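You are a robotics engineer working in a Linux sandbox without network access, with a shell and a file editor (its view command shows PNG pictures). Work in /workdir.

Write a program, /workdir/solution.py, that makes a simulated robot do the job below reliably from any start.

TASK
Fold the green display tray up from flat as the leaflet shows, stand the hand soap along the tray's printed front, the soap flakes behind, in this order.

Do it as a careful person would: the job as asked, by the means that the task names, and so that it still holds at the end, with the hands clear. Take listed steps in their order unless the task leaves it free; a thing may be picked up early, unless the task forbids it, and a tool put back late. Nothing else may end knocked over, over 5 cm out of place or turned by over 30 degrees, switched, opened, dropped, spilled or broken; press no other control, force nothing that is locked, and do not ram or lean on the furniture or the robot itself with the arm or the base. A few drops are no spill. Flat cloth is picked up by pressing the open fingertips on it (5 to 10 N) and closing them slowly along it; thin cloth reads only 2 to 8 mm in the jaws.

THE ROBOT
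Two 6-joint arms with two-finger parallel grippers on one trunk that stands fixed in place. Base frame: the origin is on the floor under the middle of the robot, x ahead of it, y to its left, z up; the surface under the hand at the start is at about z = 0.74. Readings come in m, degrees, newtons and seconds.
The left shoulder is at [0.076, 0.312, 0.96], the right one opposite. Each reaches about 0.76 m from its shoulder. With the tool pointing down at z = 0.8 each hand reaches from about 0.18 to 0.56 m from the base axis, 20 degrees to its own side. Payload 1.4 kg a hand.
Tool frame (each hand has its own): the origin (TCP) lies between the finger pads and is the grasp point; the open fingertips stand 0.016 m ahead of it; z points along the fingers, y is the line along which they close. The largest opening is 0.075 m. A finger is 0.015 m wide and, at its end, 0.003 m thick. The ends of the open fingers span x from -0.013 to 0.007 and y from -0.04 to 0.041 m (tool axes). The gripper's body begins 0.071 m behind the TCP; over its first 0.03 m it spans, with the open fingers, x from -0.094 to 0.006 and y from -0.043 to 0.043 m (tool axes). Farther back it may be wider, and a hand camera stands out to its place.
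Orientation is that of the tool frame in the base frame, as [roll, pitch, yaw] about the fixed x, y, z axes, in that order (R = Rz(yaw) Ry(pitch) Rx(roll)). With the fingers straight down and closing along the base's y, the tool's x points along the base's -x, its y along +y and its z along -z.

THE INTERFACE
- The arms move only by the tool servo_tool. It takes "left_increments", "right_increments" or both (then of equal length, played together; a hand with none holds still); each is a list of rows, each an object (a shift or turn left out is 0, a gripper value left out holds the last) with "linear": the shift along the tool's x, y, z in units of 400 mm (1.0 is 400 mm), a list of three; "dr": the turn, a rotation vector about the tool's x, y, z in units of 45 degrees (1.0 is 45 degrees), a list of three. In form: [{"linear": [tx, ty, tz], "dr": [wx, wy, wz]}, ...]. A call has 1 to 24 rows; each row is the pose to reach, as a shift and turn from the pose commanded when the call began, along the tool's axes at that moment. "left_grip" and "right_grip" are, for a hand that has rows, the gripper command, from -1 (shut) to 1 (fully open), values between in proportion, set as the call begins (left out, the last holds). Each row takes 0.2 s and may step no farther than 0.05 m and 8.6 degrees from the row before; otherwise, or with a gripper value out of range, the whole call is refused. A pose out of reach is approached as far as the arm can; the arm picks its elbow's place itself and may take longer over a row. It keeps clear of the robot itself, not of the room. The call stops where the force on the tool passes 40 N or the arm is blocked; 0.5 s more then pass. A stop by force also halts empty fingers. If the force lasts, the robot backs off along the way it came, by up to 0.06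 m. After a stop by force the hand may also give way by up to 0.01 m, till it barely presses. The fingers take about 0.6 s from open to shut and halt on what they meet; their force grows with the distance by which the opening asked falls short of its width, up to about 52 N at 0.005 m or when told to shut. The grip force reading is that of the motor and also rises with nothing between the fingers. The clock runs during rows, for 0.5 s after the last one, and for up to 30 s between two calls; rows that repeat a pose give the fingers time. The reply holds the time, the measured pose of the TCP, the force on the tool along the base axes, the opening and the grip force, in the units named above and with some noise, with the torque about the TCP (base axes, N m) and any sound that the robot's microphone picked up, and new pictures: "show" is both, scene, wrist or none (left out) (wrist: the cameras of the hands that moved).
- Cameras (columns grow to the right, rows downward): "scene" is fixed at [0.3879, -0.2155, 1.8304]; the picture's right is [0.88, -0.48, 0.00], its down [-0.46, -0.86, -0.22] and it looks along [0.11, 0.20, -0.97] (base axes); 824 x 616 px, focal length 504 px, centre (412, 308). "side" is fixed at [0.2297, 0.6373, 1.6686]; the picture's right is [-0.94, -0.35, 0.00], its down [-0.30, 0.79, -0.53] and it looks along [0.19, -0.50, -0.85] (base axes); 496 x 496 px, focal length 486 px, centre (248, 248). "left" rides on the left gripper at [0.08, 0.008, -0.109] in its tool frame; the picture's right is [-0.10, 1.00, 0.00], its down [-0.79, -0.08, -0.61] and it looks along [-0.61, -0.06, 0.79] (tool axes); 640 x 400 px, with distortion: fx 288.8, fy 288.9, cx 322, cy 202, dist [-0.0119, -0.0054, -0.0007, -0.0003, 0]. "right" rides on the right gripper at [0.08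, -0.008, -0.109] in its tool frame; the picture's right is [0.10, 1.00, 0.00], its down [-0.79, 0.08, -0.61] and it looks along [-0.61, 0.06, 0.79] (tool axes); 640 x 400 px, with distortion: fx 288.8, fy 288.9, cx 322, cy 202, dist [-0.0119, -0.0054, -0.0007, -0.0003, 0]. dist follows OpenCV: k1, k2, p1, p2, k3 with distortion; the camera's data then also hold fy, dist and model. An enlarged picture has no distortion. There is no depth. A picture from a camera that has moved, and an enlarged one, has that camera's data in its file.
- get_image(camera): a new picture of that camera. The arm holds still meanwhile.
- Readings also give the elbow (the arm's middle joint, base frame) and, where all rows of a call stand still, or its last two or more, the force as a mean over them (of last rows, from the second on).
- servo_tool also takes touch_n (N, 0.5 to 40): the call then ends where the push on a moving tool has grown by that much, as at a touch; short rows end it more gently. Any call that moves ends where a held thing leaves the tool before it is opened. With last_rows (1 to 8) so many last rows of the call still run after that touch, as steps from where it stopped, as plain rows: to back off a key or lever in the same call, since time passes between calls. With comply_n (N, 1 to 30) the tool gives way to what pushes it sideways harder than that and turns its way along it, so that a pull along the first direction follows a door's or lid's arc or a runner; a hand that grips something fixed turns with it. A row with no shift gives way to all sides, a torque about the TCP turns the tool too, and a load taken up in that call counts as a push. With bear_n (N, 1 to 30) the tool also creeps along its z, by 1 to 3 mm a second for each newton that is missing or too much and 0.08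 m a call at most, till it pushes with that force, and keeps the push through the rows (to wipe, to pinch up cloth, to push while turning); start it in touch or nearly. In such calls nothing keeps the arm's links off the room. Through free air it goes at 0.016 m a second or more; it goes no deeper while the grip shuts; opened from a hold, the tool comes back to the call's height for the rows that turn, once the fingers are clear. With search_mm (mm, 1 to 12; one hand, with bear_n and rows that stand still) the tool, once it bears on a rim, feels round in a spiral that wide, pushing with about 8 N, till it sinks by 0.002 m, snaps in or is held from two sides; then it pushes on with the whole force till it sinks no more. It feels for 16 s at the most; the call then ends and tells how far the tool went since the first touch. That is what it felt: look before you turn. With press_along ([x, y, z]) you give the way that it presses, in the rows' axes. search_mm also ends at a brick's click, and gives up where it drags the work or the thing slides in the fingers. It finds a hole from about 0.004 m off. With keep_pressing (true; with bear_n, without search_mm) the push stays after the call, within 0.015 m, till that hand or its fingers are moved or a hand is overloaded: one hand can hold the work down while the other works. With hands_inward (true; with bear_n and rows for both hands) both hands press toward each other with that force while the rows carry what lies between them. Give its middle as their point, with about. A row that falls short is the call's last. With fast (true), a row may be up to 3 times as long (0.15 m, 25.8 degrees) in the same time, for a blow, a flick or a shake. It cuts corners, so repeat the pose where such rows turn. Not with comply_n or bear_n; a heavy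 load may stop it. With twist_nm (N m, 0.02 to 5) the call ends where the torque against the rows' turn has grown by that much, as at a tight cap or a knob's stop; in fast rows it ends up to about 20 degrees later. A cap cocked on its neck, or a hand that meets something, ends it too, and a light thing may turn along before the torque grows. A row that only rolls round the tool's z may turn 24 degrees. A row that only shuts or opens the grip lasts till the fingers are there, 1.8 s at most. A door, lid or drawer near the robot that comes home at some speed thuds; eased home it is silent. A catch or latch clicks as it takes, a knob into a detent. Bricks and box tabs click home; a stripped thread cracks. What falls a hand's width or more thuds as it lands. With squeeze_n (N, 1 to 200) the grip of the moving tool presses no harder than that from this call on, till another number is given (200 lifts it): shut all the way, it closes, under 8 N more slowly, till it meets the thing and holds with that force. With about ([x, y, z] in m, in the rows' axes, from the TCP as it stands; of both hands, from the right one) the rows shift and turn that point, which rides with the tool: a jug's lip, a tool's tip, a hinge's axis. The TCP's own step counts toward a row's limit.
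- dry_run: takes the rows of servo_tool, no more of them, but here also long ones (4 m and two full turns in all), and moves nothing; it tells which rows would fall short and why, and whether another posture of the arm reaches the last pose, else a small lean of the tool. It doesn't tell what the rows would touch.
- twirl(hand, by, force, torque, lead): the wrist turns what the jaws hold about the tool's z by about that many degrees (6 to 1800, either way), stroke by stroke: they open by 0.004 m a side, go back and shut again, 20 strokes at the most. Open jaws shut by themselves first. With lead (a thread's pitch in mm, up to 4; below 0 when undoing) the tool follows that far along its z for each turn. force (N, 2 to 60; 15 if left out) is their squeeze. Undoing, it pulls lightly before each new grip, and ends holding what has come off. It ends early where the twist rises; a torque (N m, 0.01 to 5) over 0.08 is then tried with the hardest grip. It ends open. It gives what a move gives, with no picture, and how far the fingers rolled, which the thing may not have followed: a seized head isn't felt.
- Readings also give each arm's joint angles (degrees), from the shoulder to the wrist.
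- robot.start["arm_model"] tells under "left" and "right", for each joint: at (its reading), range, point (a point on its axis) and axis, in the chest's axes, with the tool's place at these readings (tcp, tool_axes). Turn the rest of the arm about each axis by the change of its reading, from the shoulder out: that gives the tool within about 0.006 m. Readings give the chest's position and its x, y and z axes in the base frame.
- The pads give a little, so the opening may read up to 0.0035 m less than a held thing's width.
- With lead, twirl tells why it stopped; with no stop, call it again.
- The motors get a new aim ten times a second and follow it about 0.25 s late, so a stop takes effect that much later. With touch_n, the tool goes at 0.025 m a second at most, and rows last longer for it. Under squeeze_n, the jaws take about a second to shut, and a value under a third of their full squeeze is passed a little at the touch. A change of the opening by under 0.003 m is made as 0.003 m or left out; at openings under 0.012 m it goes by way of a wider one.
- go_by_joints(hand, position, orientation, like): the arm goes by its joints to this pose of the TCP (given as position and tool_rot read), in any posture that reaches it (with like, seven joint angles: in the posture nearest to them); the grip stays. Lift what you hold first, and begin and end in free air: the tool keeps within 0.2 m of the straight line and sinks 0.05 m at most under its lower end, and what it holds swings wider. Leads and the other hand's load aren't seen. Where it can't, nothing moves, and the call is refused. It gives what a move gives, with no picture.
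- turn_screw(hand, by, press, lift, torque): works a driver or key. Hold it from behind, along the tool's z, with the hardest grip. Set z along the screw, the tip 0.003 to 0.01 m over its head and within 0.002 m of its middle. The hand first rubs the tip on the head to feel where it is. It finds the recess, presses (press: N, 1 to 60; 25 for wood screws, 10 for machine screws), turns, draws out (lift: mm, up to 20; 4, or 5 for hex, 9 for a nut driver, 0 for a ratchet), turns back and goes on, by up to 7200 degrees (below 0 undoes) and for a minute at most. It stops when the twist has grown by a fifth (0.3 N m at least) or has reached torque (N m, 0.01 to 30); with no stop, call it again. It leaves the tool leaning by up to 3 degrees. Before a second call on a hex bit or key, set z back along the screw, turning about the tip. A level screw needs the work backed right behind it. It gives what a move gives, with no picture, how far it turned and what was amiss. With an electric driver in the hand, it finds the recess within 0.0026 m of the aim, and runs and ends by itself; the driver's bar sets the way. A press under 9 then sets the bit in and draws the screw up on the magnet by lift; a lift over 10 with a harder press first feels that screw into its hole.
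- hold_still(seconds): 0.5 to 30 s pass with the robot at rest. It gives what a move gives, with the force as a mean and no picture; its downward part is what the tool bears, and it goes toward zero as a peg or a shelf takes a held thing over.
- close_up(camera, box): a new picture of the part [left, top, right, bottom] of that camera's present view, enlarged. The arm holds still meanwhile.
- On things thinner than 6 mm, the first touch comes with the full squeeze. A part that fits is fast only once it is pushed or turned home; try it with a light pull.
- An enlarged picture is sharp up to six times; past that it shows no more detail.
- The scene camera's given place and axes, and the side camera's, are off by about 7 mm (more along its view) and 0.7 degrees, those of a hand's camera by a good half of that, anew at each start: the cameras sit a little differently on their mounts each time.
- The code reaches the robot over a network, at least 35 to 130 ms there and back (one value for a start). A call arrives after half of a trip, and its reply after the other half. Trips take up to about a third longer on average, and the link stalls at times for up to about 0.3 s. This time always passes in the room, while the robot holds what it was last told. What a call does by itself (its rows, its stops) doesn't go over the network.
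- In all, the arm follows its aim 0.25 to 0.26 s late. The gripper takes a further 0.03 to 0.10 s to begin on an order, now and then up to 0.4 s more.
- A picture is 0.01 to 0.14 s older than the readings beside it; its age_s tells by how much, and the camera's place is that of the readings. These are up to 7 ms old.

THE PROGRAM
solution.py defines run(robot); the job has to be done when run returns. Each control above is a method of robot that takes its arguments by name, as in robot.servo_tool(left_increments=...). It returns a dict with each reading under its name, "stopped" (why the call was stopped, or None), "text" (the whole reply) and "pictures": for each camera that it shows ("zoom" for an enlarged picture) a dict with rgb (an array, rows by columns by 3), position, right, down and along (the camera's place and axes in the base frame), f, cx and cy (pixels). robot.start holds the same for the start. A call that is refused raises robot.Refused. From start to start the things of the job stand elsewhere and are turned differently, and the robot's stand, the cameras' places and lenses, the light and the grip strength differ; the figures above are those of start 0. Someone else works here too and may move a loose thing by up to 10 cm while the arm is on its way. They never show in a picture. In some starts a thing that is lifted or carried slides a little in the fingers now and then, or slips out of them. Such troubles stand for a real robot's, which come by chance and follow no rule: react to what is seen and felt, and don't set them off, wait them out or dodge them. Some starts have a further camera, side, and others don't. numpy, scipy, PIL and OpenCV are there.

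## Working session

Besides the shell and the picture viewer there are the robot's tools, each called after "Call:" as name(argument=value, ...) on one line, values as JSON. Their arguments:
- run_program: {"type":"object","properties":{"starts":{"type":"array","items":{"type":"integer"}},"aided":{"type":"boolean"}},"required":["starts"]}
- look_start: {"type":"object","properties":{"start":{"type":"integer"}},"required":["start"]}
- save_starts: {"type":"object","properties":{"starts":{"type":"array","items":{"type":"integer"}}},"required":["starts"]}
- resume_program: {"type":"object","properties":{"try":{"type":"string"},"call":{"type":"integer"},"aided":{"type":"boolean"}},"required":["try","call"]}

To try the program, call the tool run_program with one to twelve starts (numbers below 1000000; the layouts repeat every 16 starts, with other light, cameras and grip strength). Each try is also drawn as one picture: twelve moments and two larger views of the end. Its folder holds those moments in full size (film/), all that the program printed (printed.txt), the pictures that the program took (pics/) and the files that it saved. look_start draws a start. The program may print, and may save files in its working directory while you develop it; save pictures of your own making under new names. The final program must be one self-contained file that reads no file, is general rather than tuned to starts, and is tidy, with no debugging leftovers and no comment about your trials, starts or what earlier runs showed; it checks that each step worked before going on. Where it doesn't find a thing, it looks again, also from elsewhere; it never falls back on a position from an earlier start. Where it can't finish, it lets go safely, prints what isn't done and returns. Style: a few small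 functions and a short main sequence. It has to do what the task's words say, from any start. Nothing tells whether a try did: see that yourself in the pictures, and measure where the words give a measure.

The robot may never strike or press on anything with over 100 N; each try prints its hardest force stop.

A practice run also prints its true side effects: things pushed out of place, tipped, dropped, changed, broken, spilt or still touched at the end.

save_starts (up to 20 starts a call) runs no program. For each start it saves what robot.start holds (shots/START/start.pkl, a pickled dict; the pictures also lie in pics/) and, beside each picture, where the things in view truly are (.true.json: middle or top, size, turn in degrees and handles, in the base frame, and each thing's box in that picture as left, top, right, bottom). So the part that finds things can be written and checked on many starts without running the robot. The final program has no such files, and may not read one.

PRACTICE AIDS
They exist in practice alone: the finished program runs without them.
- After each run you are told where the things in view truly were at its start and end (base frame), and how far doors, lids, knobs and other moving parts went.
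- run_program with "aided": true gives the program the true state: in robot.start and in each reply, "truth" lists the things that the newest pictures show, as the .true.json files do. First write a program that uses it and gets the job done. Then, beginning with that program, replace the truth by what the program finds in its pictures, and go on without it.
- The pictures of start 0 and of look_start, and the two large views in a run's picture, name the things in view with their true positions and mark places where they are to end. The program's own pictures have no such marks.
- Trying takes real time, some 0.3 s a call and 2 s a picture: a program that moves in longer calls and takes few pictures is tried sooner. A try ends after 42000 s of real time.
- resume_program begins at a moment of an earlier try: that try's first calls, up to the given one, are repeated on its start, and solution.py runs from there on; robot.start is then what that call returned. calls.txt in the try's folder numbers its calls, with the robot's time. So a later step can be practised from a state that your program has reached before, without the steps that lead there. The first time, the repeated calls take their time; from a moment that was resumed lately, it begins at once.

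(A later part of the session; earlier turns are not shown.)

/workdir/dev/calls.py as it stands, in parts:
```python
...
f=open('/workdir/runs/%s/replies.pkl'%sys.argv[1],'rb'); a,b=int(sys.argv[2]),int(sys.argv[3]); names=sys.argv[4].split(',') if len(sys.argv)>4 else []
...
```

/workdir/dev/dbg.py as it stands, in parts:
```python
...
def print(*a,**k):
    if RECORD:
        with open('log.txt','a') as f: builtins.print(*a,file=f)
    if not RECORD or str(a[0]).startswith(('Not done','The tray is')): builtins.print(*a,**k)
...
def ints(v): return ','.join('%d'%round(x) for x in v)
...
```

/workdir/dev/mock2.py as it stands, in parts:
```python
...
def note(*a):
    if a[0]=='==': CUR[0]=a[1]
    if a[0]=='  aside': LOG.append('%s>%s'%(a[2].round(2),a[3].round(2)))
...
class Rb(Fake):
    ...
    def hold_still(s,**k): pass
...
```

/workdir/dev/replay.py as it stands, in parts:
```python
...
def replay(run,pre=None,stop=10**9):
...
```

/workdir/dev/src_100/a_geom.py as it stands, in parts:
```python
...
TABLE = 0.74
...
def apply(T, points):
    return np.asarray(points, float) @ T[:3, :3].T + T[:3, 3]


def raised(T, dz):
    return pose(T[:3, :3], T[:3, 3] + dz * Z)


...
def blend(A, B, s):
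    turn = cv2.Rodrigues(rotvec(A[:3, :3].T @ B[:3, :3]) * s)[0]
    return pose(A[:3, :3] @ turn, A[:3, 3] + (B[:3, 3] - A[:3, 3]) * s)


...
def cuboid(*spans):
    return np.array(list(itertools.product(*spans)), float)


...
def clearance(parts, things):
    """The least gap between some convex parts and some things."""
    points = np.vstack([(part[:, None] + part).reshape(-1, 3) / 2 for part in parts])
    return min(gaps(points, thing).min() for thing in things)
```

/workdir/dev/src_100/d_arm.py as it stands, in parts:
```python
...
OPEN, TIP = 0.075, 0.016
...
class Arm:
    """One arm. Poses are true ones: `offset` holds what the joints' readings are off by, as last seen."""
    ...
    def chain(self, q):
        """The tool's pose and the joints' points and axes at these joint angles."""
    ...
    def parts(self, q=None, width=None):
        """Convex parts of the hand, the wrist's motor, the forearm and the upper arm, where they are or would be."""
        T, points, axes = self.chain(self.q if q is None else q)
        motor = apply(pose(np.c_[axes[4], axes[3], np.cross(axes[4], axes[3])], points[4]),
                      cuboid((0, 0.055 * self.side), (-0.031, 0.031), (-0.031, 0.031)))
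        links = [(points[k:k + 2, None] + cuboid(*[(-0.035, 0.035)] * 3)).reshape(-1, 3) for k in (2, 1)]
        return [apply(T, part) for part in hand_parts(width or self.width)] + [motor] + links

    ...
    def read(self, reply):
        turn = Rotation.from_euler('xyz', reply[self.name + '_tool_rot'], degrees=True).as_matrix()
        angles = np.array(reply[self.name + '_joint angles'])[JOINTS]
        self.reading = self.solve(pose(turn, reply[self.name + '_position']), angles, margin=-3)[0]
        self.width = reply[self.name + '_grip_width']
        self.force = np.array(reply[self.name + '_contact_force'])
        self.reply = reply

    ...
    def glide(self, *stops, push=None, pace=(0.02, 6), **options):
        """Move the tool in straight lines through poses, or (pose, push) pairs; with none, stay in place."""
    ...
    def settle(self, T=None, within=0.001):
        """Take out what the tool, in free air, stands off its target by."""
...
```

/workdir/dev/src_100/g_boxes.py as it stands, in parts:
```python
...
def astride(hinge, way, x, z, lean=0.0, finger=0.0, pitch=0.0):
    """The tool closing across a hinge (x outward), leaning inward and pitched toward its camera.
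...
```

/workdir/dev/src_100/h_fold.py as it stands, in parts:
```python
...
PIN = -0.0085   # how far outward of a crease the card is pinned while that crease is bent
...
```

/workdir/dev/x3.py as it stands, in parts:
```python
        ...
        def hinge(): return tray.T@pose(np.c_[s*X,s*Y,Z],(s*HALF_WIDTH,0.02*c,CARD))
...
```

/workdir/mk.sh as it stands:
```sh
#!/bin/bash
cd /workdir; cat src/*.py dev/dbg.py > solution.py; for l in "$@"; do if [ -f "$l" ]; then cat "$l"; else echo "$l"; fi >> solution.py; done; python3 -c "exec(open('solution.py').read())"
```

```bash
cd /workdir && cat dev/rolls.py | head -30; for s in 83 84 85 87 89 92 93 94 95; do echo "--- $s"; grep -v '^  pk' runs/101_start$s/log.txt | awk '/== roll/{f=1} /== stand/{f=0} f' | grep -v '^==\|STOP\|tracked' | sed -E 's/E[+-][+-][0-9]+\/[0-9]+ ?//g; s/ err [^ ]+//' | cut -c1-130 | uniq; done
```

```text
# python3 dev/rolls.py RUN pre... : compact trace of an end's closing
exec(open('/workdir/dev/replay.py').read())
run_=sys.argv[1]
print_=builtins.print
def print(*a,**k): pass
_read=Arm.read; ON=[0,0]
def read(self,reply):
    _read(self,reply)
    if ON[0]:
        e=ON[0]; n=WORLD.robot.n; ON[1]+=1
        P=inv(WORLD.tray.T)@self.T
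        f=lambda P,w:' '.join('['+ints(1000*(apply(P,(0,s*w/2,TIP))*(1,e,1)-(0,HALF_LENGTH,0)))+']' for s in (SIGNS if w>0.001 else (1,)))
        T=true_tray(WORLD)
        print_('   ',n,self.name[0],f(P,self.width),'lag',ints(1000*self.lag*(1,e,1)),'|',ints((T.place-WORLD.tray.place)*(1000,1000*e,1)),'W',ints([T['wall',1],T['wall',-1]]),'E',ints([T['ear',1,e],T['ear',-1,e]]),'OTI',ints([T[k,e] for k in('outer','top','inner')]),'click'*str(reply.get('heard')).count('click'))
        if ON[1]>=NN: raise Stop
Arm.read=read
def wrapf(f):
    def g(arm,tray,end): ON[:]=end,0; return f(arm,tray,end)
    return g
roll_end,shove_end=wrapf(roll_end),wrapf(shove_end)
_ph=press_home
def ph(world,end): ON[:]=end,0; return _ph(world,end)
JOB[:]=[e[:2]+(ph,)+e[3:] if e[2] is _ph else e for e in JOB]
NN=int(os.environ.get('NN',12))
for pre in sys.argv[2:]:
    ON[0]=0; print_(run_,pre); replay(run_,int(pre))
--- 83
[445] 1028s 0.387,-0.001,-1 W+75/74 W-81/81 I+17/16 
  pinch [ 5.  3. 22.] 0.0196
  pinch [-1.  4. 32.] 0.0533
Trouble: an end was not tucked in
[501] 1135s 0.387,-0.011,-6 W+84/84 W-82/82 O+52/46 T+32/18 I+50/69 
[520] 1160s 0.392,-0.004,-1 W+84/84 W-82/82 O+50/46 T+32/18 I+50/69 
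  pinch [ 5.  5. 12.] 0.0189
  lock 16 9.8 2
[575] 1272s 0.392,-0.002,1 W+89/88 W-89/88 O+91/89 T+90/86 I+90/93 
[590] 1292s 0.392,-0.002,1 W+88/88 W-88/88 O+90/89 T+90/89 I+90/91 
[617] 1363s 0.393,-0.001,2 W+87/87 W-88/88 O+90/89 T+90/89 I+90/91 I-15/20
  pinch [ 4. -2. 11.] 0.0189
  lock 16 9.8 2
[667] 1463s 0.393,-0.002,-6 W+91/89 W-88/89 O+90/90 T+90/88 I+90/91 O-95/90 T-90/78 I-90/101
[687] 1489s 0.387,-0.006,-1 W+91/89 W-89/90 O+91/90 T+90/88 I+90/91 O-95/90 T-90/78 I-90/101
[702] 1506s 0.387,-0.006,-1 W+91/89 W-89/90 O+92/90 T+90/88 I+90/91 O-92/90 T-90/89 I-90/90
--- 84
[432] 1044s 0.386,0.000,-1 W+73/73 W-82/82 I+16/16 
  pinch [ 7.  5. 28.] 0.019
  pinch [3. 4. 7.] 0.0162
  lock 16 9.0 2
[500] 1176s 0.391,0.007,5 W+90/88 W-87/88 O+94/90 T+90/81 I+90/98 
[520] 1203s 0.388,0.002,2 W+89/88 W-89/90 O+91/90 T+90/81 I+90/98 
[535] 1219s 0.388,0.003,2 W+88/88 W-91/90 O+91/89 T+90/89 I+90/91 
[565] 1295s 0.390,0.005,3 W+88/88 W-90/90 O+91/90 T+90/88 I+90/91 I-20/20
  pinch [ 6. -1.  9.] 0.0199
  lock 16 10.6 2
[614] 1387s 0.391,-0.002,-2 W+91/89 W-96/90 O+92/90 T+90/88 I+90/91 O-89/90 T-90/95 I-90/85
[627] 1401s 0.391,-0.004,-2 W+90/89 W-91/90 O+93/90 T+90/88 I+90/91 O-90/90 T-90/94 I-90/86
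--- 85
[519] 1189s 0.404,-0.003,-2 W+74/73 W-82/82 I+16/16 
  pinch [ 1.  2. -1.] 0.0176
  lock 16 10.6 2
[572] 1295s 0.406,-0.002,6 W+89/88 W-88/88 O+94/90 T+90/94 I+90/86 
[592] 1319s 0.407,0.002,0 W+88/88 W-90/90 O+93/90 T+90/94 I+90/86 
[606] 1332s 0.406,0.003,0 W+88/88 W-90/90 O+91/90 T+90/94 I+90/86 
[632] 1399s 0.408,0.005,1 W+88/88 W-90/90 O+91/90 T+90/94 I+90/86 I-20/19
  pinch [ 6. -3. 11.] 0.0198
  lock 16 12.2 2
[673] 1479s 0.409,0.000,-4 W+91/89 W-89/89 O+92/90 T+90/93 I+90/86 O-91/90 T-90/95 I-90/84
[687] 1495s 0.408,-0.001,-4 W+91/89 W-89/89 O+93/90 T+90/93 I+90/86 O-91/90 T-90/95 I-90/84
--- 87
[440] 1054s 0.382,-0.002,1 W+73/72 W-82/82 I+17/16 
  pinch [ 5.  5. 29.] 0.0198
  pinch [2. 4. 8.] 0.0167
SHORT right ["arm can: row 1 (row 1: the arm can't take that pose from this posture; short by 0.0 m and 3.0 degrees)"]
Trouble: the right arm fell short of a pose
[508] 1190s 0.395,-0.003,2 W+85/83 W-82/82 O+104/52 T+90/40 I+90/70 
  pinch [ 3. 11. 15.] 0.0174
  lock 16 9.8 2
[563] 1296s 0.405,0.008,8 W+88/88 W-88/88 O+93/89 T+90/91 I+90/88 
[583] 1321s 0.385,0.002,0 W+88/88 W-90/89 O+92/90 T+90/91 I+90/88 
[598] 1336s 0.384,0.001,0 W+88/88 W-90/89 O+91/89 T+90/91 I+90/88 
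[628] 1408s 0.387,0.002,1 W+88/88 W-90/89 O+91/90 T+90/91 I+90/88 O--3/0 I-7/0
[657] 1479s 0.388,0.004,2 W+88/87 W-90/89 O+91/90 T+90/91 I+90/88 I-23/18
  pinch [ 4. -1.  9.] 0.0201
  lock 16 12.2 2
[698] 1568s 0.391,-0.004,-2 W+91/89 W-89/89 O+91/90 T+90/91 I+90/88 O-93/90 T-90/95 I-90/84
[713] 1584s 0.391,-0.008,-3 W+91/89 W-90/89 O+92/90 T+90/91 I+90/88 O-92/90 T-90/95 I-90/84
--- 89
[388] 956s 0.386,-0.001,0 W+74/73 W-82/82 I+19/16 
  pinch [ 6.  6. 10.] 0.0167
SHORT right ["arm can: row 1 (row 1: the arm can't take that pose from this posture; short by 0.0 m and 3.0 degrees)"]
Trouble: the right arm fell short of a pose
[451] 1088s 0.397,0.025,2 W+89/88 W-87/88 O+94/89 T+40/87 I+48/92 
[472] 1116s 0.385,0.003,1 W+89/88 W-89/89 O+94/90 T+40/87 I+47/92 
  pinch [1. 2. 3.] 0.0175
  lock 22 5.8 0
[564] 1282s 0.383,0.006,3 W+90/88 W-89/89 O+93/90 T+66/94 I+69/86 
  pinch [-2. -1.  0.] 0.0179
  lock 22 5.8 0
[655] 1457s 0.385,0.007,4 W+92/88 W-87/89 O+92/90 T+90/93 I+90/86 
[674] 1484s 0.379,0.001,1 W+89/88 W-90/90 O+92/90 T+90/93 I+90/86 
[688] 1501s 0.379,0.001,1 W+88/88 W-90/90 O+90/90 T+90/93 I+90/86 
[716] 1575s 0.381,0.004,2 W+89/88 W-89/90 O+91/90 T+90/93 I+90/86 I-17/17
  pinch [1. 1. 8.] 0.0179
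  lock 16 12.2 2
[760] 1662s 0.382,0.001,-8 W+90/89 W-90/90 O+91/90 T+91/93 I+90/86 O-94/90 T-90/95 I-90/84
[779] 1689s 0.382,-0.003,-1 W+91/89 W-91/90 O+92/90 T+91/93 I+90/86 O-93/90 T-90/95 I-90/84
[791] 1705s 0.382,-0.003,-1 W+90/89 W-91/90 O+93/90 T+91/93 I+90/86 O-92/90 T-90/95 I-90/84
--- 92
[455] 1085s 0.394,-0.000,-4 W+72/72 W-82/82 I+17/16 
  pinch [ 1.  0. 29.] 0.0203
  pinch [-2. -1. 28.] 0.0538
Trouble: an end was not tucked in
[508] 1182s 0.397,-0.016,-5 W+82/83 W-82/82 O+45/46 T+38/15 I+42/66 
[529] 1209s 0.389,-0.006,-1 W+82/83 W-82/82 O+45/46 T+38/15 I+42/66 
  pinch [ 5.  5. 11.] 0.0183
  lock 16 10.6 2
[578] 1311s 0.388,-0.003,4 W+89/88 W-88/88 O+88/90 T+90/80 I+90/99 
[598] 1335s 0.382,-0.001,0 W+88/88 W-89/90 O+88/90 T+90/80 I+90/99 
[610] 1349s 0.382,-0.001,0 W+87/88 W-90/90 O+89/90 T+90/89 I+90/90 
[635] 1417s 0.385,0.002,2 W+88/87 W-90/90 O+89/90 T+90/89 I+90/90 I-13/19
  pinch [ 4. -3.  4.] 0.0183
  lock 16 11.4 2
[681] 1510s 0.391,0.003,-10 W+90/89 W-89/90 O+90/90 T+90/89 I+90/90 O-93/90 T-90/85 I-90/94
[699] 1535s 0.382,-0.003,-1 W+90/89 W-90/90 O+91/90 T+90/89 I+90/90 O-91/90 T-90/85 I-90/94
[713] 1552s 0.382,-0.003,-1 W+90/89 W-90/90 O+91/90 T+90/89 I+90/90 O-92/90 T-90/88 I-90/91
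--- 93
[397] 939s 0.387,0.000,-0 W+74/73 W-82/82 I+17/16 
  pinch [ 3.  5. -2.] 0.0181
  lock 16 9.0 2
[459] 1068s 0.390,0.001,8 W+88/88 W-88/88 O+96/90 T+90/86 I+90/93 
[479] 1097s 0.385,0.004,1 W+89/88 W-90/90 O+95/90 T+90/86 I+90/93 
[491] 1111s 0.384,0.003,1 W+88/88 W-90/90 O+92/90 T+90/88 I+90/91 
[519] 1180s 0.386,0.005,2 W+88/88 W-90/90 O+93/90 T+90/88 I+90/91 I-15/18
  pinch [ 6. -3. 13.] 0.0207
  lock 16 9.8 2
[571] 1284s 0.387,0.003,-6 W+91/89 W-89/89 O+94/90 T+90/88 I+90/91 O-93/90 T-90/94 I-90/86
[591] 1307s 0.382,-0.002,-0 W+91/89 W-90/90 O+94/90 T+90/88 I+90/91 O-93/90 T-90/94 I-90/86
[603] 1327s 0.382,-0.003,-0 W+90/89 W-90/90 O+94/90 T+90/88 I+90/91 O-92/90 T-90/94 I-90/86
--- 94
[620] 1341s 0.376,-0.001,1 W+72/72 W-82/82 I+12/15 
  pinch [2. 5. 3.] 0.0167
  lock 22 10.6 2
[708] 1511s 0.378,0.006,4 W+89/88 W-87/87 O+91/90 T+90/81 I+90/98 
[728] 1538s 0.382,0.004,1 W+88/88 W-90/90 O+91/90 T+90/81 I+90/98 
[741] 1553s 0.382,0.003,1 W+88/88 W-90/90 O+91/89 T+90/89 I+90/90 
[768] 1626s 0.384,0.007,2 W+88/88 W-90/90 O+91/90 T+90/89 I+90/90 I-16/18
  pinch [ 6. -4.  4.] 0.0183
  lock 16 11.4 2
[816] 1724s 0.391,0.008,-13 W+89/89 W-90/90 O+91/90 T+90/89 I+90/90 O-91/90 T-90/81 I-90/98
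[836] 1752s 0.381,-0.004,-1 W+90/89 W-90/90 O+91/90 T+90/89 I+90/90 O-90/90 T-90/81 I-90/98
[849] 1768s 0.381,-0.004,-0 W+90/89 W-91/90 O+92/90 T+90/89 I+90/90 O-90/90 T-90/89 I-90/91
--- 95
[413] 1010s 0.375,-0.001,-1 W+71/71 W-82/82 I+14/16 
  pinch [ 5.  5. 32.] 0.0198
  pinch [-4. -7. 12.] 0.0432
Trouble: an end was not tucked in
[460] 1109s 0.351,-0.013,-14 W+79/80 W-80/79 O+49/50 T+51/18 I+40/73 
[481] 1137s 0.375,0.000,-1 W+79/80 W-82/82 O+49/49 T+50/18 I+39/72 
  pinch [ 5.  6. 19.] 0.0182
  lock 16 9.0 2
[541] 1254s 0.378,0.006,3 W+88/88 W-87/87 O+91/90 T+90/83 I+90/96 
[556] 1271s 0.378,0.008,3 W+88/88 W-88/88 O+90/89 T+90/90 I+90/90 
[584] 1344s 0.380,0.010,4 W+88/87 W-88/88 O+90/89 T+90/90 I+90/90 I-19/18
[604] 1367s 0.389,0.004,1 W+88/88 W-89/89 O+90/89 T+90/90 I+90/90 I-19/18
  pinch [ 3. -2. 12.] 0.021
  pinch [1. 0. 8.] 0.0208
  lock 16 12.2 2
[656] 1466s 0.394,-0.004,-3 W+90/89 W-89/89 O+92/90 T+90/89 I+90/90 O-90/90 T-90/95 I-90/85
[668] 1482s 0.392,-0.005,-3 W+90/89 W-90/89 O+93/90 T+90/89 I+90/90 O-90/90 T-90/95 I-90/85
```

```bash
cd /workdir && grep -v '^  pk' runs/097_start54/log.txt | awk '/== fold the left/{f=1} /== stand/{f=0} f' | head -16| cut -c1-160; echo; grep -v '^  pk' runs/101_start84/log.txt | awk '/== fold the left/{f=1} /== stand/{f=0} f' | head -14| cut -c1-160; diff <(cat dev/src_093/h_fold.py) src/h_fold.py; python3 dev/calls.py 101_start84 400 442 "tray,left inner,left outer,back wall,front wall"
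```

```text
== fold the left ears in
[378] 953s 0.378,-0.000,0 err 4,-0,0.5 W+82/83 W-82/82
== fold the left ears in
  ear 0.0132
  ear 0.0084
[408] 1019s 0.378,-0.002,1 err 4,-2,-0.1 W+83/84 W-82/82 E++87/87 E-+85/84
== fold the right ears in
  ear 0.0126
  ear 0.0108
[436] 1089s 0.377,-0.002,0 err 4,-1,0.1 W+83/84 W-82/82 E++87/87 E-+85/84 E+-89/86 E--87/85
== roll the left end over
[462] 1160s 0.377,-0.003,-0 err 4,-1,0.7 W+73/72 W-82/82 E++87/87 E-+85/84 I+15/16 E+-87/86 E--87/85
== roll the left end over
  pinch [ 7.  2. 28.] 0.0198
  pinch [-4. -8. 12.] 0.0507
Trouble: an end was not tucked in

== fold the left ears in
[344] 847s 0.386,-0.001,-1 err -3,13,1.4 W+82/83 W-83/82
== fold the left ears in
  ear 0.0081
  ear 0.0081
[375] 909s 0.386,-0.001,-0 err -2,12,1.8 W+82/83 W-83/82 E++88/87 E-+85/86
== fold the right ears in
  ear 0.007
  ear 0.0067
[404] 973s 0.386,-0.000,-1 err -2,13,2.0 W+83/83 W-83/82 E++88/87 E-+85/86 E+-88/88 E--88/88
== roll the left end over
[432] 1044s 0.386,0.000,-1 err -2,13,1.7 W+73/73 W-82/82 E++87/87 E-+85/86 I+16/16 E+-88/88 E--88/88
== roll the left end over
  pinch [ 7.  5. 28.] 0.019
265,266c265,267
<     holder = hold_floor(world, end, 0.01, 16)
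<     if tray.faces()[1 + FLAPS.index(('inner', end)), :, 2].max() < TABLE + 0.012:
---
>     flat = tray.faces()[1 + FLAPS.index(('inner', end)), :, 2].max() < TABLE + 0.012
>     holder = hold_floor(world, end, 0.038 if flat else 0.01, 16)
>     if flat:
279c280,281
<         (shove_end if tray['outer', end] > 30 else roll_end)(arm, tray, end)
---
>         curled = tray['outer', end] > 30 and tray['top', end] + tray['inner', end] > 50
>         (shove_end if curled else roll_end)(arm, tray, end)
296,298c298,300
<     through((125, 3, 44, 0, (0, -1)), (103, 3, 44, 0, (-3, -1)), pace=0.008)
<     through((96, 25, 44, 0), (76, 52, 46, 12), (41, 71, 54, 25), (3, 76, 65, 38, (-2, 0)), pace=0.01)
<     through((-8, 68, 72, 38, (-5, -2)), (-13, 62, 72, 38, (-5, -6)), (-13, 54, 72, 38, (-4, -16)), pace=0.005)
---
>     through((125, 3, 44, 0, (0, -1.5)), (96, 3, 44, 0, (-3, -1.5)), pace=0.008)
>     through((91, 25, 44, 0, (-1, 0)), (73, 52, 46, 12), (41, 72, 54, 25), (3, 80, 65, 38, (-2, 0)), pace=0.01)
>     through((-12, 76, 72, 38, (-4, -2)), (-19, 66, 72, 38, (-4, -7)), (-15, 54, 72, 38, (-3, -16)), pace=0.005)
321a324,334
>     def tuck():
>         arm.glide(at(20, 85, 54, 12), pace=(0.015, 6), grip=0.054)
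>         arm.settle(within=0.002)
>         arm.glide(at(20, 50, 54, 4), at(19, 32, 54), pace=(0.008, 6))
>         for x, z, width in ((6, 26, 39), (3, 18, 30), (2, 14, 23), (1.5, 12, 18)):
>             arm.glide(at(x, z, width), grip=width / 1000, pace=(0.004, 6), hold=2)
>             if arm.lag[2] > 0.016:
>                 arm.glide((arm.target, -8 * Z), (arm.target, 0))
>         note('  pinch', (1000 * arm.lag).round(), arm.width)
>         return arm.width < 0.021 and arm.lag[2] < 0.02
> 
323,324c336
<     arm.glide(at(-15, 100, 54, 14), at(20, 85, 54, 12), pace=(0.015, 6), grip=0.054)
<     arm.settle(within=0.002)
---
>     arm.glide(at(-15, 100, 54, 14), pace=(0.015, 6), grip=0.054)
326,333c338,339
<     arm.glide(at(20, 40, 54, 4), at(18, 18, 54), pace=(0.008, 6))
<     if arm.lag[2] > 0.008:
<         arm.glide((arm.target, -10 * Z), (arm.target, 0))
<     note('  pinch', (1000 * arm.lag).round())
<     if arm.lag[2] > 0.028:
<         raise Trouble('the fingers did not get round an end')
<     for x, z, width in ((10, 14, 38), (5, 12, 24), (1.5, 12, 18)):
<         arm.glide(at(x, z, width), grip=width / 1000, pace=(0.004, 6), hold=2)
---
>     if presser.lag[2] < -0.018 or not (tuck() or tuck()):
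>         raise Trouble('an end was not tucked in')
354,355c360,361
<     def at(z, force=0):
<         return finger_at(tray, end, -14, z, 45, 0, (0, -force))
---
>     def at(z):
>         return astride(end_frame(tray, end, 0, HALF_LENGTH - 0.0055) @ pose(rot(Z, -90)), 1, 0, z)
359,362c365,368
<         approach(world, arm, at(120)[0], grip=OPEN)
<         arm.glide(at(75), grip=0)
<         arm.settle(within=0.002)
<         arm.glide(at(54), at(52, 18), at(54), at(100), pace=(0.007, 6))
---
>         approach(world, arm, at(0.13), grip=OPEN)
>         arm.glide(at(0.08), grip=0)
>         pin(arm, at(WALL + 0.004), 24)
>         unpin(arm, 0.05)
400 r  r19 1016s 448,-104,776 w45 F-8,-4,2   t:388,-13,741/-92 fw:82 low:0 bw:78
401 r ze_n=25.00grip=-1.00 r6 1018s 447,-103,778 w7 F7,0,0   bw:89
402 r ze_n=200.00grip=0.81 r4 1020s 416,-101,780 w69 F8,1,-3  
403 r  r4 1021s 416,-101,833 w68 F1,-1,-4   t:388,-13,741/-93 bw:83
404 l  r9 1023s 367,34,835 w0 F0,0,-4  
405 l ze_n=200.00grip=1.00 r24 1029s 353,210,993 w75 F5,-1,2  
406 l ze_n=200.00grip=1.00 r1 1030s 353,210,993 w75 F4,-1,3  
407 r ze_n=200.00grip=1.00 r13 1033s 344,-240,987 w75 F4,1,2   liw:-0
408 left
409 right
410 scene
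411 l  r24 1039s 302,500,986 w75 F-5,-5,-3  
412 l  r17 1043s 159,613,981 w75 F-1,-4,-1  
413 r grip=-1.00 r24 1049s 360,-64,840 w0 F0,0,2  
414 r grip=-1.00 r1 1050s 364,-62,840 w0 F0,-2,2  
415 right
416 r  r5 1052s 362,-60,771 w0 F1,0,3  
417 r  r1 1053s 363,-59,771 w0 F-6,-2,3  
418 r  r1 1054s 367,-57,774 w0 F-6,-2,3  
419 r  r1 1054s 367,-59,773 w0 F0,0,2  
420 r  r8 1056s 363,-62,754 w0 F2,0,20  
421 l grip=1.00 r24 1062s 389,172,804 w75 F0,0,2  
422 l grip=1.00 r1 1063s 395,170,803 w75 F1,-1,2  
423 l grip=1.00 r3 1064s 396,176,774 w75 F0,0,2  
424 l  r6 1066s 393,178,757 w75 F2,-1,6   liw:0 low:-0
425 l ze_n=30.00grip=0.47 r5 1067s 392,173,757 w57 F-6,2,5  
426 l  r7 1069s 392,172,754 w56 F3,4,22  
427 l ze_n=17.00grip=0.07 r6 1076s 392,172,753 w56 F2,4,25  
428 l  r23 1081s 387,157,762 w42 F-4,11,18   liw:39 bw:81
429 h
430 l ze_n=200.00grip=1.00 r9 1089s 398,183,762 w74 F6,-2,10   liw:16 low:0 bw:73
431 l  r5 1090s 398,178,776 w74 F0,0,-2  
432 r  r9 1093s 368,-60,830 w0 F0,-1,-4   t:388,-13,742/-93
433 r ze_n=200.00grip=1.00 r24 1098s 348,-236,989 w75 F4,2,2  
434 r ze_n=200.00grip=1.00 r1 1099s 348,-236,989 w75 F5,2,2  
435 l ze_n=200.00grip=1.00 r24 1104s 356,215,991 w74 F5,-2,3  
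436 l ze_n=200.00grip=1.00 r1 1105s 356,215,991 w74 F4,-1,2  
437 left
438 right
439 scene
440 l  r24 1112s 302,502,986 w74 F-4,-5,-2  
441 l  r17 1116s 159,613,981 w74 F-2,-8,-3  
442 r grip=-1.00 r24 1121s 362,-35,840 w0 F0,0,2  
```

```bash
cd /workdir && (NN=17 python3 dev/rolls.py 101_start84 437 565 & NN=17 python3 dev/rolls.py 101_start83 450 > /tmp/b.txt; wait; cat /tmp/b.txt) 2>&1 | cut -c1-150; ls runs/101_start84/pre* runs/101_start83/pre* | tr '\n' ' '
```

```text
101_start84 437
Traceback (most recent call last):
  File "/workdir/dev/rolls.py", line 26, in <module>
    ON[0]=0; print_(run_,pre); replay(run_,int(pre))
                               ~~~~~~^^^^^^^^^^^^^^^
  File "<string>", line 34, in replay
  File "<string>", line 74, in restore
FileNotFoundError: [Errno 2] No such file or directory: '/workdir/runs/101_start84/pre437.pkl'
Traceback (most recent call last):
  File "/workdir/dev/rolls.py", line 26, in <module>
    ON[0]=0; print_(run_,pre); replay(run_,int(pre))
                               ~~~~~~^^^^^^^^^^^^^^^
  File "<string>", line 34, in replay
  File "<string>", line 74, in restore
FileNotFoundError: [Errno 2] No such file or directory: '/workdir/runs/101_start83/pre450.pkl'
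101_start83 450
runs/101_start83/pre130.pkl runs/101_start83/pre152.pkl runs/101_start83/pre170.pkl runs/101_start83/pre194.pkl runs/101_start83/pre217.pkl runs/101_start83/pre238.pkl runs/101_start83/pre261.pkl runs/101_start83/pre284.pkl runs/101_start83/pre307.pkl runs/101_start83/pre331.pkl runs/101_start83/pre342.pkl runs/101_start83/pre360.pkl runs/101_start83/pre37.pkl runs/101_start83/pre390.pkl runs/101_start83/pre418.pkl runs/101_start83/pre445.pkl runs/101_start83/pre501.pkl runs/101_start83/pre520.pkl runs/101_start83/pre575.pkl runs/101_start83/pre590.pkl runs/101_start83/pre617.pkl runs/101_start83/pre667.pkl runs/101_start83/pre687.pkl runs/101_start83/pre702.pkl runs/101_start83/pre723.pkl runs/101_start83/pre765.pkl runs/101_start83/pre802.pkl runs/101_start83/pre839.pkl runs/101_start83/pre884.pkl runs/101_start83/pre929.pkl runs/101_start84/pre129.pkl runs/101_start84/pre150.pkl runs/101_start84/pre167.pkl runs/101_start84/pre188.pkl runs/101_start84/pre209.pkl runs/101_start84/pre231.pkl runs/101_start84/pre251.pkl runs/101_start84/pre272.pkl runs/101_start84/pre292.pkl runs/101_start84/pre314.pkl runs/101_start84/pre325.pkl runs/101_start84/pre344.pkl runs/101_start84/pre37.pkl runs/101_start84/pre375.pkl runs/101_start84/pre404.pkl runs/101_start84/pre432.pkl runs/101_start84/pre500.pkl runs/101_start84/pre520.pkl runs/101_start84/pre535.pkl runs/101_start84/pre565.pkl runs/101_start84/pre614.pkl runs/101_start84/pre627.pkl runs/101_start84/pre665.pkl runs/101_start84/pre681.pkl runs/101_start84/pre742.pkl runs/101_start84/pre780.pkl runs/101_start84/pre825.pkl runs/101_start84/pre869.pkl 
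```

```bash
cd /workdir && (NN=13 python3 dev/rolls.py 101_start84 432 565 & NN=13 python3 dev/rolls.py 101_start83 445 > /tmp/b.txt; wait; cat /tmp/b.txt;  NN=13 python3 dev/rolls.py 101_start93 397) 2>&1 | cut -c1-150
```

```text
101_start84 432
    448 l [-6,127,31] lag -6,-1,1 | 2,-14,-2 W 73,82 E 87,86 OTI 0,-1,16 
    449 l [0,128,31] lag 0,0,1 | 2,-14,-2 W 73,82 E 87,86 OTI 0,-1,16 
    450 l [-3,96,1] lag -3,1,-2 | 2,-14,-2 W 73,82 E 87,86 OTI 0,0,20 
    451 l [38,-1,84] lag 0,-4,4 | 2,-15,-2 W 73,82 E 87,87 OTI 77,7,29 
    452 l [38,-21,50] lag 0,-6,-4 | 2,-15,-2 W 73,82 E 94,89 OTI 89,43,54 
    453 r [-20,-118,78] lag 0,1,5 | 2,-14,-2 W 73,82 E 93,89 OTI 89,44,54 
    454 r [-25,-17,97] [-24,-70,84] lag -5,-2,-3 | 2,-14,-2 W 73,82 E 93,89 OTI 89,45,53 
    455 l [37,-21,53] lag -1,-6,-1 | 2,-14,-2 W 73,82 E 93,89 OTI 89,45,52 
    456 r [-20,21,87] [-20,-32,75] lag 0,1,2 | 2,-14,-2 W 73,82 E 93,89 OTI 88,45,52 
    457 r [-18,25,54] [-17,-30,53] lag 2,5,22 | 2,-14,-2 W 73,82 E 92,89 OTI 89,36,79 
    458 r [-17,14,52] [-17,-26,52] lag 3,7,26 | 0,-12,-4 W 74,82 E 91,89 OTI 89,35,85 
    459 r [-17,14,51] [-17,-25,50] lag 3,8,25 | 0,-12,-4 W 75,82 E 90,89 OTI 89,35,87 
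    460 r [-14,9,45] [-14,-21,45] lag 6,6,27 | -3,-10,-6 W 76,82 E 89,89 OTI 89,32,100 
101_start84 565
    582 r [-2,127,27] lag -3,-1,-3 | 3,13,-1 W 87,90 E 88,87 OTI 0,0,20 
    583 r [0,128,29] lag 0,0,-1 | 3,13,-1 W 87,90 E 88,87 OTI 0,0,20 
    584 r [-4,96,1] lag -4,0,-2 | 3,13,-1 W 87,90 E 88,87 OTI 0,1,21 
    585 r [42,2,87] lag 4,-1,7 | 4,13,-1 W 87,90 E 88,87 OTI 73,8,33 
    586 r [40,-19,56] lag 1,-4,2 | 4,13,-1 W 87,90 E 90,90 OTI 89,29,69 
    587 l [-19,-117,75] lag 1,1,2 | 4,13,-1 W 88,90 E 90,90 OTI 89,34,63 
    588 l [-22,-64,89] [-22,-12,103] lag -2,3,2 | 4,13,-1 W 88,90 E 89,89 OTI 88,42,56 
    589 r [40,-20,56] lag 2,-5,2 | 3,13,-1 W 88,90 E 89,89 OTI 88,44,55 
    590 l [-19,-31,76] [-20,21,88] lag 0,1,2 | 3,13,-1 W 88,90 E 89,89 OTI 88,44,55 
    591 l [-20,-32,75] [-20,21,86] lag 0,1,1 | 3,13,-1 W 88,90 E 89,89 OTI 88,44,55 
    592 l [-17,-38,34] [-17,15,33] lag 3,-4,1 | 3,13,-1 W 88,90 E 89,89 OTI 84,76,53 
    593 l [-14,-31,33] [-14,8,33] lag 6,1,7 | 3,13,-1 W 88,90 E 89,89 OTI 85,72,64 
    594 l [-15,-23,28] [-15,5,29] lag 5,3,11 | 8,13,-4 W 88,90 E 89,89 OTI 88,85,64 
101_start83 445
    463 l [-4,127,28] lag -4,0,-2 | 11,2,0 W 74,81 E 88,89 OTI 0,0,16 
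    464 l [-1,129,29] lag -1,1,-1 | 11,2,0 W 74,81 E 88,89 OTI 0,0,16 
    465 l [-4,95,-2] lag -4,-1,-5 | 11,2,0 W 74,81 E 88,89 OTI 0,1,21 
    466 l [38,0,86] lag 0,-3,6 | 11,2,0 W 74,81 E 88,89 OTI 75,8,31 
    467 l [37,-22,51] lag -1,-7,-3 | 11,2,0 W 74,81 E 90,90 OTI 90,16,81 
    468 r [-18,-118,77] lag 2,1,4 | 11,2,0 W 74,81 E 90,90 OTI 90,16,81 
    469 r [-24,-14,93] [-24,-67,81] lag -4,1,-7 | 11,2,0 W 74,81 E 90,90 OTI 90,16,81 
    470 l [37,-22,53] lag -1,-7,-1 | 11,2,0 W 74,81 E 90,90 OTI 90,16,81 
    471 r [-22,20,80] [-22,-34,69] lag -2,-1,-5 | 11,2,0 W 74,81 E 90,90 OTI 90,16,81 
    472 r [-21,19,82] [-21,-34,71] lag -1,-1,-3 | 11,2,0 W 74,81 E 90,90 OTI 90,16,81 
    473 r [-20,19,82] [-20,-35,71] lag 0,-1,-3 | 11,2,0 W 74,81 E 90,90 OTI 90,16,81 
    474 r [-20,20,83] [-20,-34,72] lag 0,-1,-2 | 11,2,0 W 74,81 E 90,90 OTI 90,16,81 
    475 r [-15,15,37] [-15,-40,39] lag 5,-5,6 | 11,2,0 W 74,81 E 89,89 OTI 89,15,109 
101_start93 397
    412 l [-3,126,28] lag -3,-2,-2 | 4,2,1 W 73,82 E 86,88 OTI 0,0,16 
    413 l [0,127,30] lag 0,-1,0 | 4,2,1 W 73,82 E 86,88 OTI 0,0,16 
    414 l [-4,94,2] lag -4,-2,-1 | 4,2,1 W 73,82 E 86,88 OTI 0,1,21 
    415 l [40,1,86] lag 2,-2,6 | 4,2,1 W 73,82 E 86,88 OTI 72,8,32 
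    416 l [39,-21,55] lag 1,-6,1 | 4,2,1 W 73,82 E 90,89 OTI 89,24,73 
    417 r [-19,-118,72] lag 1,0,-1 | 4,2,1 W 73,82 E 90,89 OTI 89,26,71 
    418 r [-26,-14,99] [-25,-66,86] lag -6,1,-1 | 4,2,1 W 73,82 E 90,89 OTI 88,31,67 
    419 l [38,-21,57] lag 0,-6,3 | 4,2,1 W 73,82 E 90,89 OTI 88,32,66 
    420 r [-22,21,85] [-22,-32,74] lag -2,1,0 | 4,2,1 W 73,82 E 90,89 OTI 88,32,66 
    421 r [-19,27,53] [-18,-27,52] lag 1,8,21 | 4,2,1 W 74,82 E 89,89 OTI 88,34,86 
    422 r [-13,7,47] [-13,-32,47] lag 7,1,21 | 2,3,-1 W 74,82 E 89,89 OTI 88,32,90 
    423 r [-13,7,44] [-13,-33,44] lag 7,0,18 | 2,3,-1 W 75,82 E 89,89 OTI 88,31,94 
    424 r [-11,5,44] [-11,-26,44] lag 9,1,26 | 4,3,0 W 76,82 E 89,89 OTI 89,27,105 
```

```bash
cd /workdir && cat dev/replay.py && cat > /tmp/t.py <<'E'
exec(open('/workdir/dev/replay.py').read())
_swing=Arm.swing
def swing(self,*P,**k):
    if self.load and WORLD.robot.n==725:
        box=[b for b in WORLD.boxes if b.holder is self][0]
        for q in P:
            T=self.chain(q)[0]; c=apply(T@box.local,cuboid(*[(-0.5,0,0.5)]*3)*box.size)
            print(ints(T[:3,3]*1000),'low',ints([1000*(c[:,2].min()-TABLE)]),'gap box',ints([1000*clearance([c],[WORLD.tray])]),'parts',[round(1000*clearance([p],[WORLD.tray])) for p in self.parts(q)],ints(q))
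    return _swing(self,*P,**k)
Arm.swing=swing
replay('101_start85',709,728)
E
python3 /tmp/t.py 2>&1 | cut -c1-170
```

```text
# usage: exec this, then w=replay('062_start9',141,stop=200)
exec(open('/workdir/dev/off.py').read())
RECORD=False
class Stop(Exception): pass
def replies(run):
    out={}
    with open(f'/workdir/runs/{run}/replies.pkl','rb') as f:
        while True:
            try: n,name,k,r=pickle.load(f)
            except EOFError: return out
            out[n]=(name,k,r)
def picture_data(run,n,R=None):
    r=(R or replies(run))[n][2]; p=dict(next(iter(r['pictures'].values()))); p['rgb']=cv2.imread(f'/workdir/runs/{run}/c%03d.png'%n)[...,::-1]; return p
class Replayer:
    class Refused(Exception): pass
    def __init__(s,run,n,stop):
        s.run,s.n,s.stop,s.R=run,n,stop,replies(run); p=f'/workdir/runs/{run}/start.pkl'
        s.start=pickle.load(open(p,'rb')) if os.path.exists(p) else None
    def __getattr__(s,name):
        def call(**k):
            s.n+=1
            if s.n>s.stop or s.n not in s.R: raise Stop(s.n)
            nm,k0,r=s.R[s.n]
            if nm!=name: raise Stop(f'diverged at {s.n}: {name} for {nm}')
            if isinstance(r,str): raise s.Refused(r)
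            r=dict(r)
            if r['pictures']: r['pictures']={c:picture_data(s.run,s.n,s.R) for c in r['pictures']}
            return r
        return call
def replay(run,pre=None,stop=10**9):
    global WORLD
    rb=Replayer(run,pre or 0,stop)
    try:
        if pre: WORLD=restore(rb,f'{run}/pre{pre}'); work(WORLD)
        else:
            WORLD=World(Counted(rb))
            for a in WORLD.arms.values(): a.get_in_step()
            any(attempt(WORLD,explore) for _ in range(4)); work(WORLD)
    except Stop as e: print('stop',e)
    return WORLD
def show(run,n,p,things,reach=3):
    return draw(p,dict(pic=picture_data(run,n)),things,reach)
[709] 0s 0.408,-0.001,-4 err -11,2,0.4 W+91/89 W-89/89 E++84/90 E-+86/90 O+94/90 T+90/93 I+90/86 E+-84/90 E--88/90 O-91/90 T-90/95 I-90/84
== stand soap box 1 in the tray
  pk 719 l 1.00 tip 0,0,2 s 2,4,0,0,0,2
  grip 90 15 0 0.0518
448,255,819 low 6 gap box 120 parts [173, 113, 131, 156, 163, 210, 258, 309] 7,30,104,31,90,1
448,255,825 low 12 gap box 120 parts [173, 115, 135, 159, 168, 215, 263, 309] 7,30,103,32,90,1
448,255,831 low 19 gap box 120 parts [174, 118, 139, 163, 173, 220, 269, 309] 7,29,102,34,90,1
448,255,837 low 25 gap box 120 parts [175, 120, 143, 168, 178, 226, 274, 309] 7,28,102,35,90,1
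448,255,837 low 25 gap box 120 parts [175, 120, 143, 168, 178, 226, 274, 309] 7,28,102,35,90,1
517,238,838 low 24 gap box 111 parts [165, 111, 136, 160, 172, 231, 270, 306] 8,42,80,42,89,-2
549,219,838 low 24 gap box 103 parts [161, 108, 129, 155, 166, 236, 264, 289] 9,49,66,48,89,-6
568,199,838 low 24 gap box 97 parts [156, 105, 125, 149, 162, 238, 260, 275] 11,55,55,52,88,-9
578,179,838 low 24 gap box 91 parts [150, 102, 121, 142, 158, 239, 257, 263] 13,60,46,56,87,-11
583,159,838 low 24 gap box 84 parts [143, 97, 116, 135, 154, 239, 255, 253] 15,64,39,59,87,-14
583,138,839 low 24 gap box 76 parts [134, 92, 113, 128, 151, 238, 246, 245] 17,67,33,62,86,-17
580,117,840 low 26 gap box 69 parts [126, 88, 111, 124, 150, 237, 233, 233] 19,69,28,65,85,-20
574,97,843 low 28 gap box 63 parts [119, 83, 111, 120, 150, 235, 223, 223] 22,71,24,67,85,-22
566,77,846 low 31 gap box 56 parts [114, 76, 110, 118, 151, 233, 216, 216] 24,72,21,70,84,-25
553,58,844 low 30 gap box 44 parts [103, 63, 107, 115, 149, 226, 212, 212] 26,73,20,71,84,-27
538,40,873 low 58 gap box 33 parts [106, 72, 132, 137, 175, 246, 232, 232] 29,68,23,72,83,-30
526,20,885 low 70 gap box 27 parts [107, 77, 143, 146, 186, 253, 238, 238] 31,67,23,73,82,-32
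514,-1,889 low 73 gap box 24 parts [104, 77, 146, 148, 189, 254, 241, 241] 34,66,23,73,82,-35
497,-20,889 low 73 gap box 19 parts [95, 76, 147, 149, 190, 250, 242, 242] 36,66,23,74,81,-37
477,-37,889 low 74 gap box 20 parts [86, 76, 148, 152, 191, 247, 244, 244] 39,66,23,76,81,-39
454,-51,889 low 75 gap box 20 parts [79, 76, 149, 154, 192, 245, 255, 251] 42,64,27,76,80,-41
425,-61,888 low 75 gap box 20 parts [77, 76, 149, 156, 193, 244, 286, 267] 45,57,40,70,80,-43
379,-56,888 low 75 gap box 21 parts [76, 76, 150, 158, 194, 242, 303, 293] 48,47,59,64,79,-45
379,-56,887 low 74 gap box 20 parts [75, 75, 149, 157, 193, 241, 302, 293] 48,47,59,63,79,-45
stop 729
```

```bash
cd /workdir && cat > dev/e8.py <<'E'
RESUME='101_start84/pre404'
UNTIL='step is close_end and world.tray["inner",1]>5'
def stroke(arm, hinge, way, span, top):
    gap, inward = span + 0.005, -4 * hinge[:3, 0]
    def at(lean, width=gap, x=PIN):
        return astride(hinge, way, x, 0, lean, -width / 2)
    level = at(-2, OPEN, -0.012)
    arm.glide(raised(level, 0.012), grip=OPEN)
    arm.settle(within=0.002)
    arm.contact = np.array([0, -way * 0.018, TIP])
    arm.glide(level, (level, -6 * Z), pace=(0.004, 6))
    arm.glide(at((-2, -2.7, -1.4)[arm.slips % 3]), hold=4, grip=gap, squeeze_n=30)
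    arm.glide(push=inward - 26 * Z)
    arm.glide(hold=5, grip=0.04, squeeze_n=17)
    note('top',top)
    arm.glide(at(top / 4), (at(top / 2), inward - 22 * Z), pace=(0.02, 2))
    for s in (0.25,0.5,0.75,1):
        arm.glide((at(top/2+s*top/2), inward - (22-4*s) * Z), pace=(0.02, 2))
    arm.robot.get_image(camera='scene'); arm.robot.get_image(camera='right'); arm.robot.get_image(camera='left')
    arm.robot.hold_still(seconds=5)
    A,B=at(top),at(8, OPEN, -0.012)
    for s in (0.1,0.2,0.3,0.5,0.75,1):
        arm.glide(blend(A,B,s), push=-14 * Z, pace=(0.02, 4), grip=OPEN, squeeze_n=200,hold=0)
        if s==0.1: arm.robot.get_image(camera='scene'); arm.robot.get_image(camera='right'); arm.robot.get_image(camera='left')
    arm.glide((level, -3 * Z), (raised(level, 0.012), 0))
    arm.contact = TIP * Z
E
./mk.sh dev/e8.py
```

```text
(no output)
```

Call:
resume_program(try="101_start84", call=404, aided=true)

```text
start 84: the program ran to its end; ended at 1113 s after 48 calls; force stops 0; side effects: none; picture: runs/102_start84/film.png
truly, at the start (base frame, m): green display tray middle [0.468, 0.003, 0.741], turned -97.0 degrees; hand soap box middle [0.301, 0.236, 0.78], turned 67.0 degrees; hand soap box middle [0.482, 0.288, 0.78], turned 35.0 degrees; hand soap box middle [0.284, 0.132, 0.78], turned 69.0 degrees; soap flakes box middle [0.365, -0.47, 0.802], turned -25.0 degrees; soap flakes box middle [0.481, -0.441, 0.802], turned -108.0 degrees; green display tray left front ear middle [0.399, 0.145, 0.741], turned to 0.0 degrees (shut 90.0, open 0.0); green display tray front wall middle [0.38, 0.014, 0.741], turned to 0.0 degrees (shut 90.0, open 0.0); green display tray left outer wall middle [0.485, 0.137, 0.741], turned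 to 0.0 degrees (shut 90.0, open 0.0); green display tray left wall top middle [0.489, 0.166, 0.741], turned to 0.0 degrees (shut 90.0, open 0.0); green display tray left inner wall middle [0.493, 0.195, 0.741], turned to 0.0 degrees (shut 90.0, open 0.0); green display tray right front ear middle [0.365, -0.117, 0.741], turned to 0.0 degrees (shut 90.0, open 0.0); green display tray left back ear middle [0.571, 0.122, 0.741], turned to 0.0 degrees (shut 90.0, open 0.0); green display tray back wall middle [0.555, -0.009, 0.741], turned to 0.0 degrees (shut 90.0, open 0.0); green display tray right outer wall middle [0.45, -0.131, 0.741], turned to 0.0 degrees (shut 90.0, open 0.0); green display tray right wall top middle [0.446, -0.161, 0.741], turned to 0.0 degrees (shut 90.0, open 0.0)
truly, at the end (base frame, m): green display tray middle [0.388, -0.013, 0.741], turned -93.0 degrees; hand soap box middle [0.446, 0.506, 0.78], turned 30.0 degrees; hand soap box middle [0.384, 0.581, 0.78], turned 43.0 degrees; hand soap box middle [0.311, 0.512, 0.78], turned 41.0 degrees; soap flakes box middle [0.362, -0.546, 0.802], turned -39.0 degrees; soap flakes box middle [0.495, -0.53, 0.802], turned 154.0 degrees; green display tray left inner wall middle [0.397, 0.18, 0.748], turned to 14.7 degrees (shut 90.0, open 0.0); green display tray left front ear middle [0.355, 0.095, 0.77], turned to 86.2 degrees (shut 90.0, open 0.0); green display tray right front ear middle [0.344, -0.117, 0.77], turned to 87.8 degrees (shut 90.0, open 0.0); green display tray right inner wall middle [0.378, -0.207, 0.742], turned to -0.0 degrees (shut 90.0, open 0.0); green display tray left wall top middle [0.396, 0.151, 0.742], turned to -1.5 degrees (shut 90.0, open 0.0); green display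 tray left back ear middle [0.435, 0.091, 0.773], turned to 86.9 degrees (shut 90.0, open 0.0); green display tray right wall top middle [0.379, -0.178, 0.742], turned to 0.0 degrees (shut 90.0, open 0.0); green display tray right back ear middle [0.424, -0.121, 0.773], turned to 88.0 degrees (shut 90.0, open 0.0); green display tray left outer wall middle [0.395, 0.122, 0.742], turned to 0.2 degrees (shut 90.0, open 0.0); green display tray right outer wall middle [0.381, -0.148, 0.742], turned to 0.1 degrees (shut 90.0, open 0.0)
truly, parts that move: green display tray left front ear turns from 90 (shut) to 0 (open) degrees: 0 at the start, -4.2 to 172 on the way, 86.2 at the end; green display tray front wall turns from 90 (shut) to 0 (open) degrees: 0 at the start, 0 to 137.7 on the way, 82.2 at the end; green display tray left outer wall turns from 90 (shut) to 0 (open) degrees: 0 at the start, -0.1 to 0.2 on the way, 0.2 at the end; green display tray left wall top turns from 90 (shut) to 0 (open) degrees: 0 at the start, -2.2 to 7.1 on the way, -1.5 at the end; green display tray left inner wall turns from 90 (shut) to 0 (open) degrees: 0 at the start, 0 to 38.7 on the way, 14.7 at the end; green display tray right front ear turns from 90 (shut) to 0 (open) degrees: 0 at the start, -4.2 to 172 on the way, 87.8 at the end; green display tray left back ear turns from 90 (shut) to 0 (open) degrees: 0 at the start, -6.7 to 172 on the way, 86.9 at the end; green display tray back wall turns from 90 (shut) to 0 (open) degrees: 0 at the start, 0 to 139.6 on the way, 74.8 at the end
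Not done: cut off by the development cap
```

```bash
cd /workdir; grep top runs/102_start84/log.txt; python3 dev/calls.py 102_start84 425 447 "tray,left inner,left outer,left wall top,back wall,front wall,left back ear,left front ear"; python3 - <<'E'
import cv2,numpy as np,glob
fs=sorted(glob.glob('/workdir/runs/102_start84/c4*.png')); print([f[-7:-4] for f in fs])
E
```

```text
top 40.0
425 l ze_n=17.00grip=0.07 r6 1074s 392,172,753 w55 F-1,5,25   t:388,-13,741/-93 liw:0 lwt:0 low:-0 fw:82 lfe:86 lbe:87 bw:83
426 l  r13 1078s 390,161,759 w54 F-2,7,21   liw:16 lwt:7
427 l  r4 1079s 389,159,760 w53 F-3,7,20   liw:21
428 l  r4 1081s 388,157,760 w53 F-3,7,18   liw:28 lwt:6
429 l  r4 1083s 387,158,760 w46 F-2,9,17   liw:35 lwt:2 lbe:92 bw:82
430 l  r4 1084s 387,157,762 w41 F-5,11,18   liw:39 lwt:4 lbe:95 bw:80
431 scene
432 right
433 left
434 h
435 l ze_n=200.00grip=1.00 r2 1091s 393,167,769 w74 F6,0,15   liw:14 lwt:-2 low:0 lbe:103 bw:73
436 scene
437 right
438 left
439 l ze_n=200.00grip=1.00 r1 1092s 394,168,769 w74 F6,-2,12   lbe:100 bw:74
440 l ze_n=200.00grip=1.00 r1 1093s 395,170,769 w74 F5,-1,13   lbe:94 bw:75
441 l ze_n=200.00grip=1.00 r2 1094s 396,174,767 w74 F5,-1,12   lbe:87
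442 l ze_n=200.00grip=1.00 r2 1095s 388,179,765 w74 F4,-1,12  
443 l ze_n=200.00grip=1.00 r2 1096s 385,184,762 w74 F3,-1,11   liw:13
444 l  r5 1098s 396,177,775 w75 F0,0,-4   liw:15
445 r  r9 1100s 366,-55,833 w0 F0,0,-4  
446 r ze_n=200.00grip=1.00 r24 1105s 349,-235,988 w75 F5,2,3  
447 r ze_n=200.00grip=1.00 r1 1106s 349,-235,988 w75 F5,2,2  
['408', '409', '410', '415', '431', '432', '433', '436', '437', '438', '450', '451', '452']
```

```bash
cd /workdir && python3 - <<'E'
import cv2,numpy as np
r='/workdir/runs/102_start84/c%d.png'
a=[cv2.imread(r%n) for n in (432,433,437,438)]
cv2.imwrite('v/a.png',np.vstack([np.hstack(a[:2]),np.hstack(a[2:])]))
E
```

```text
(no output)
```

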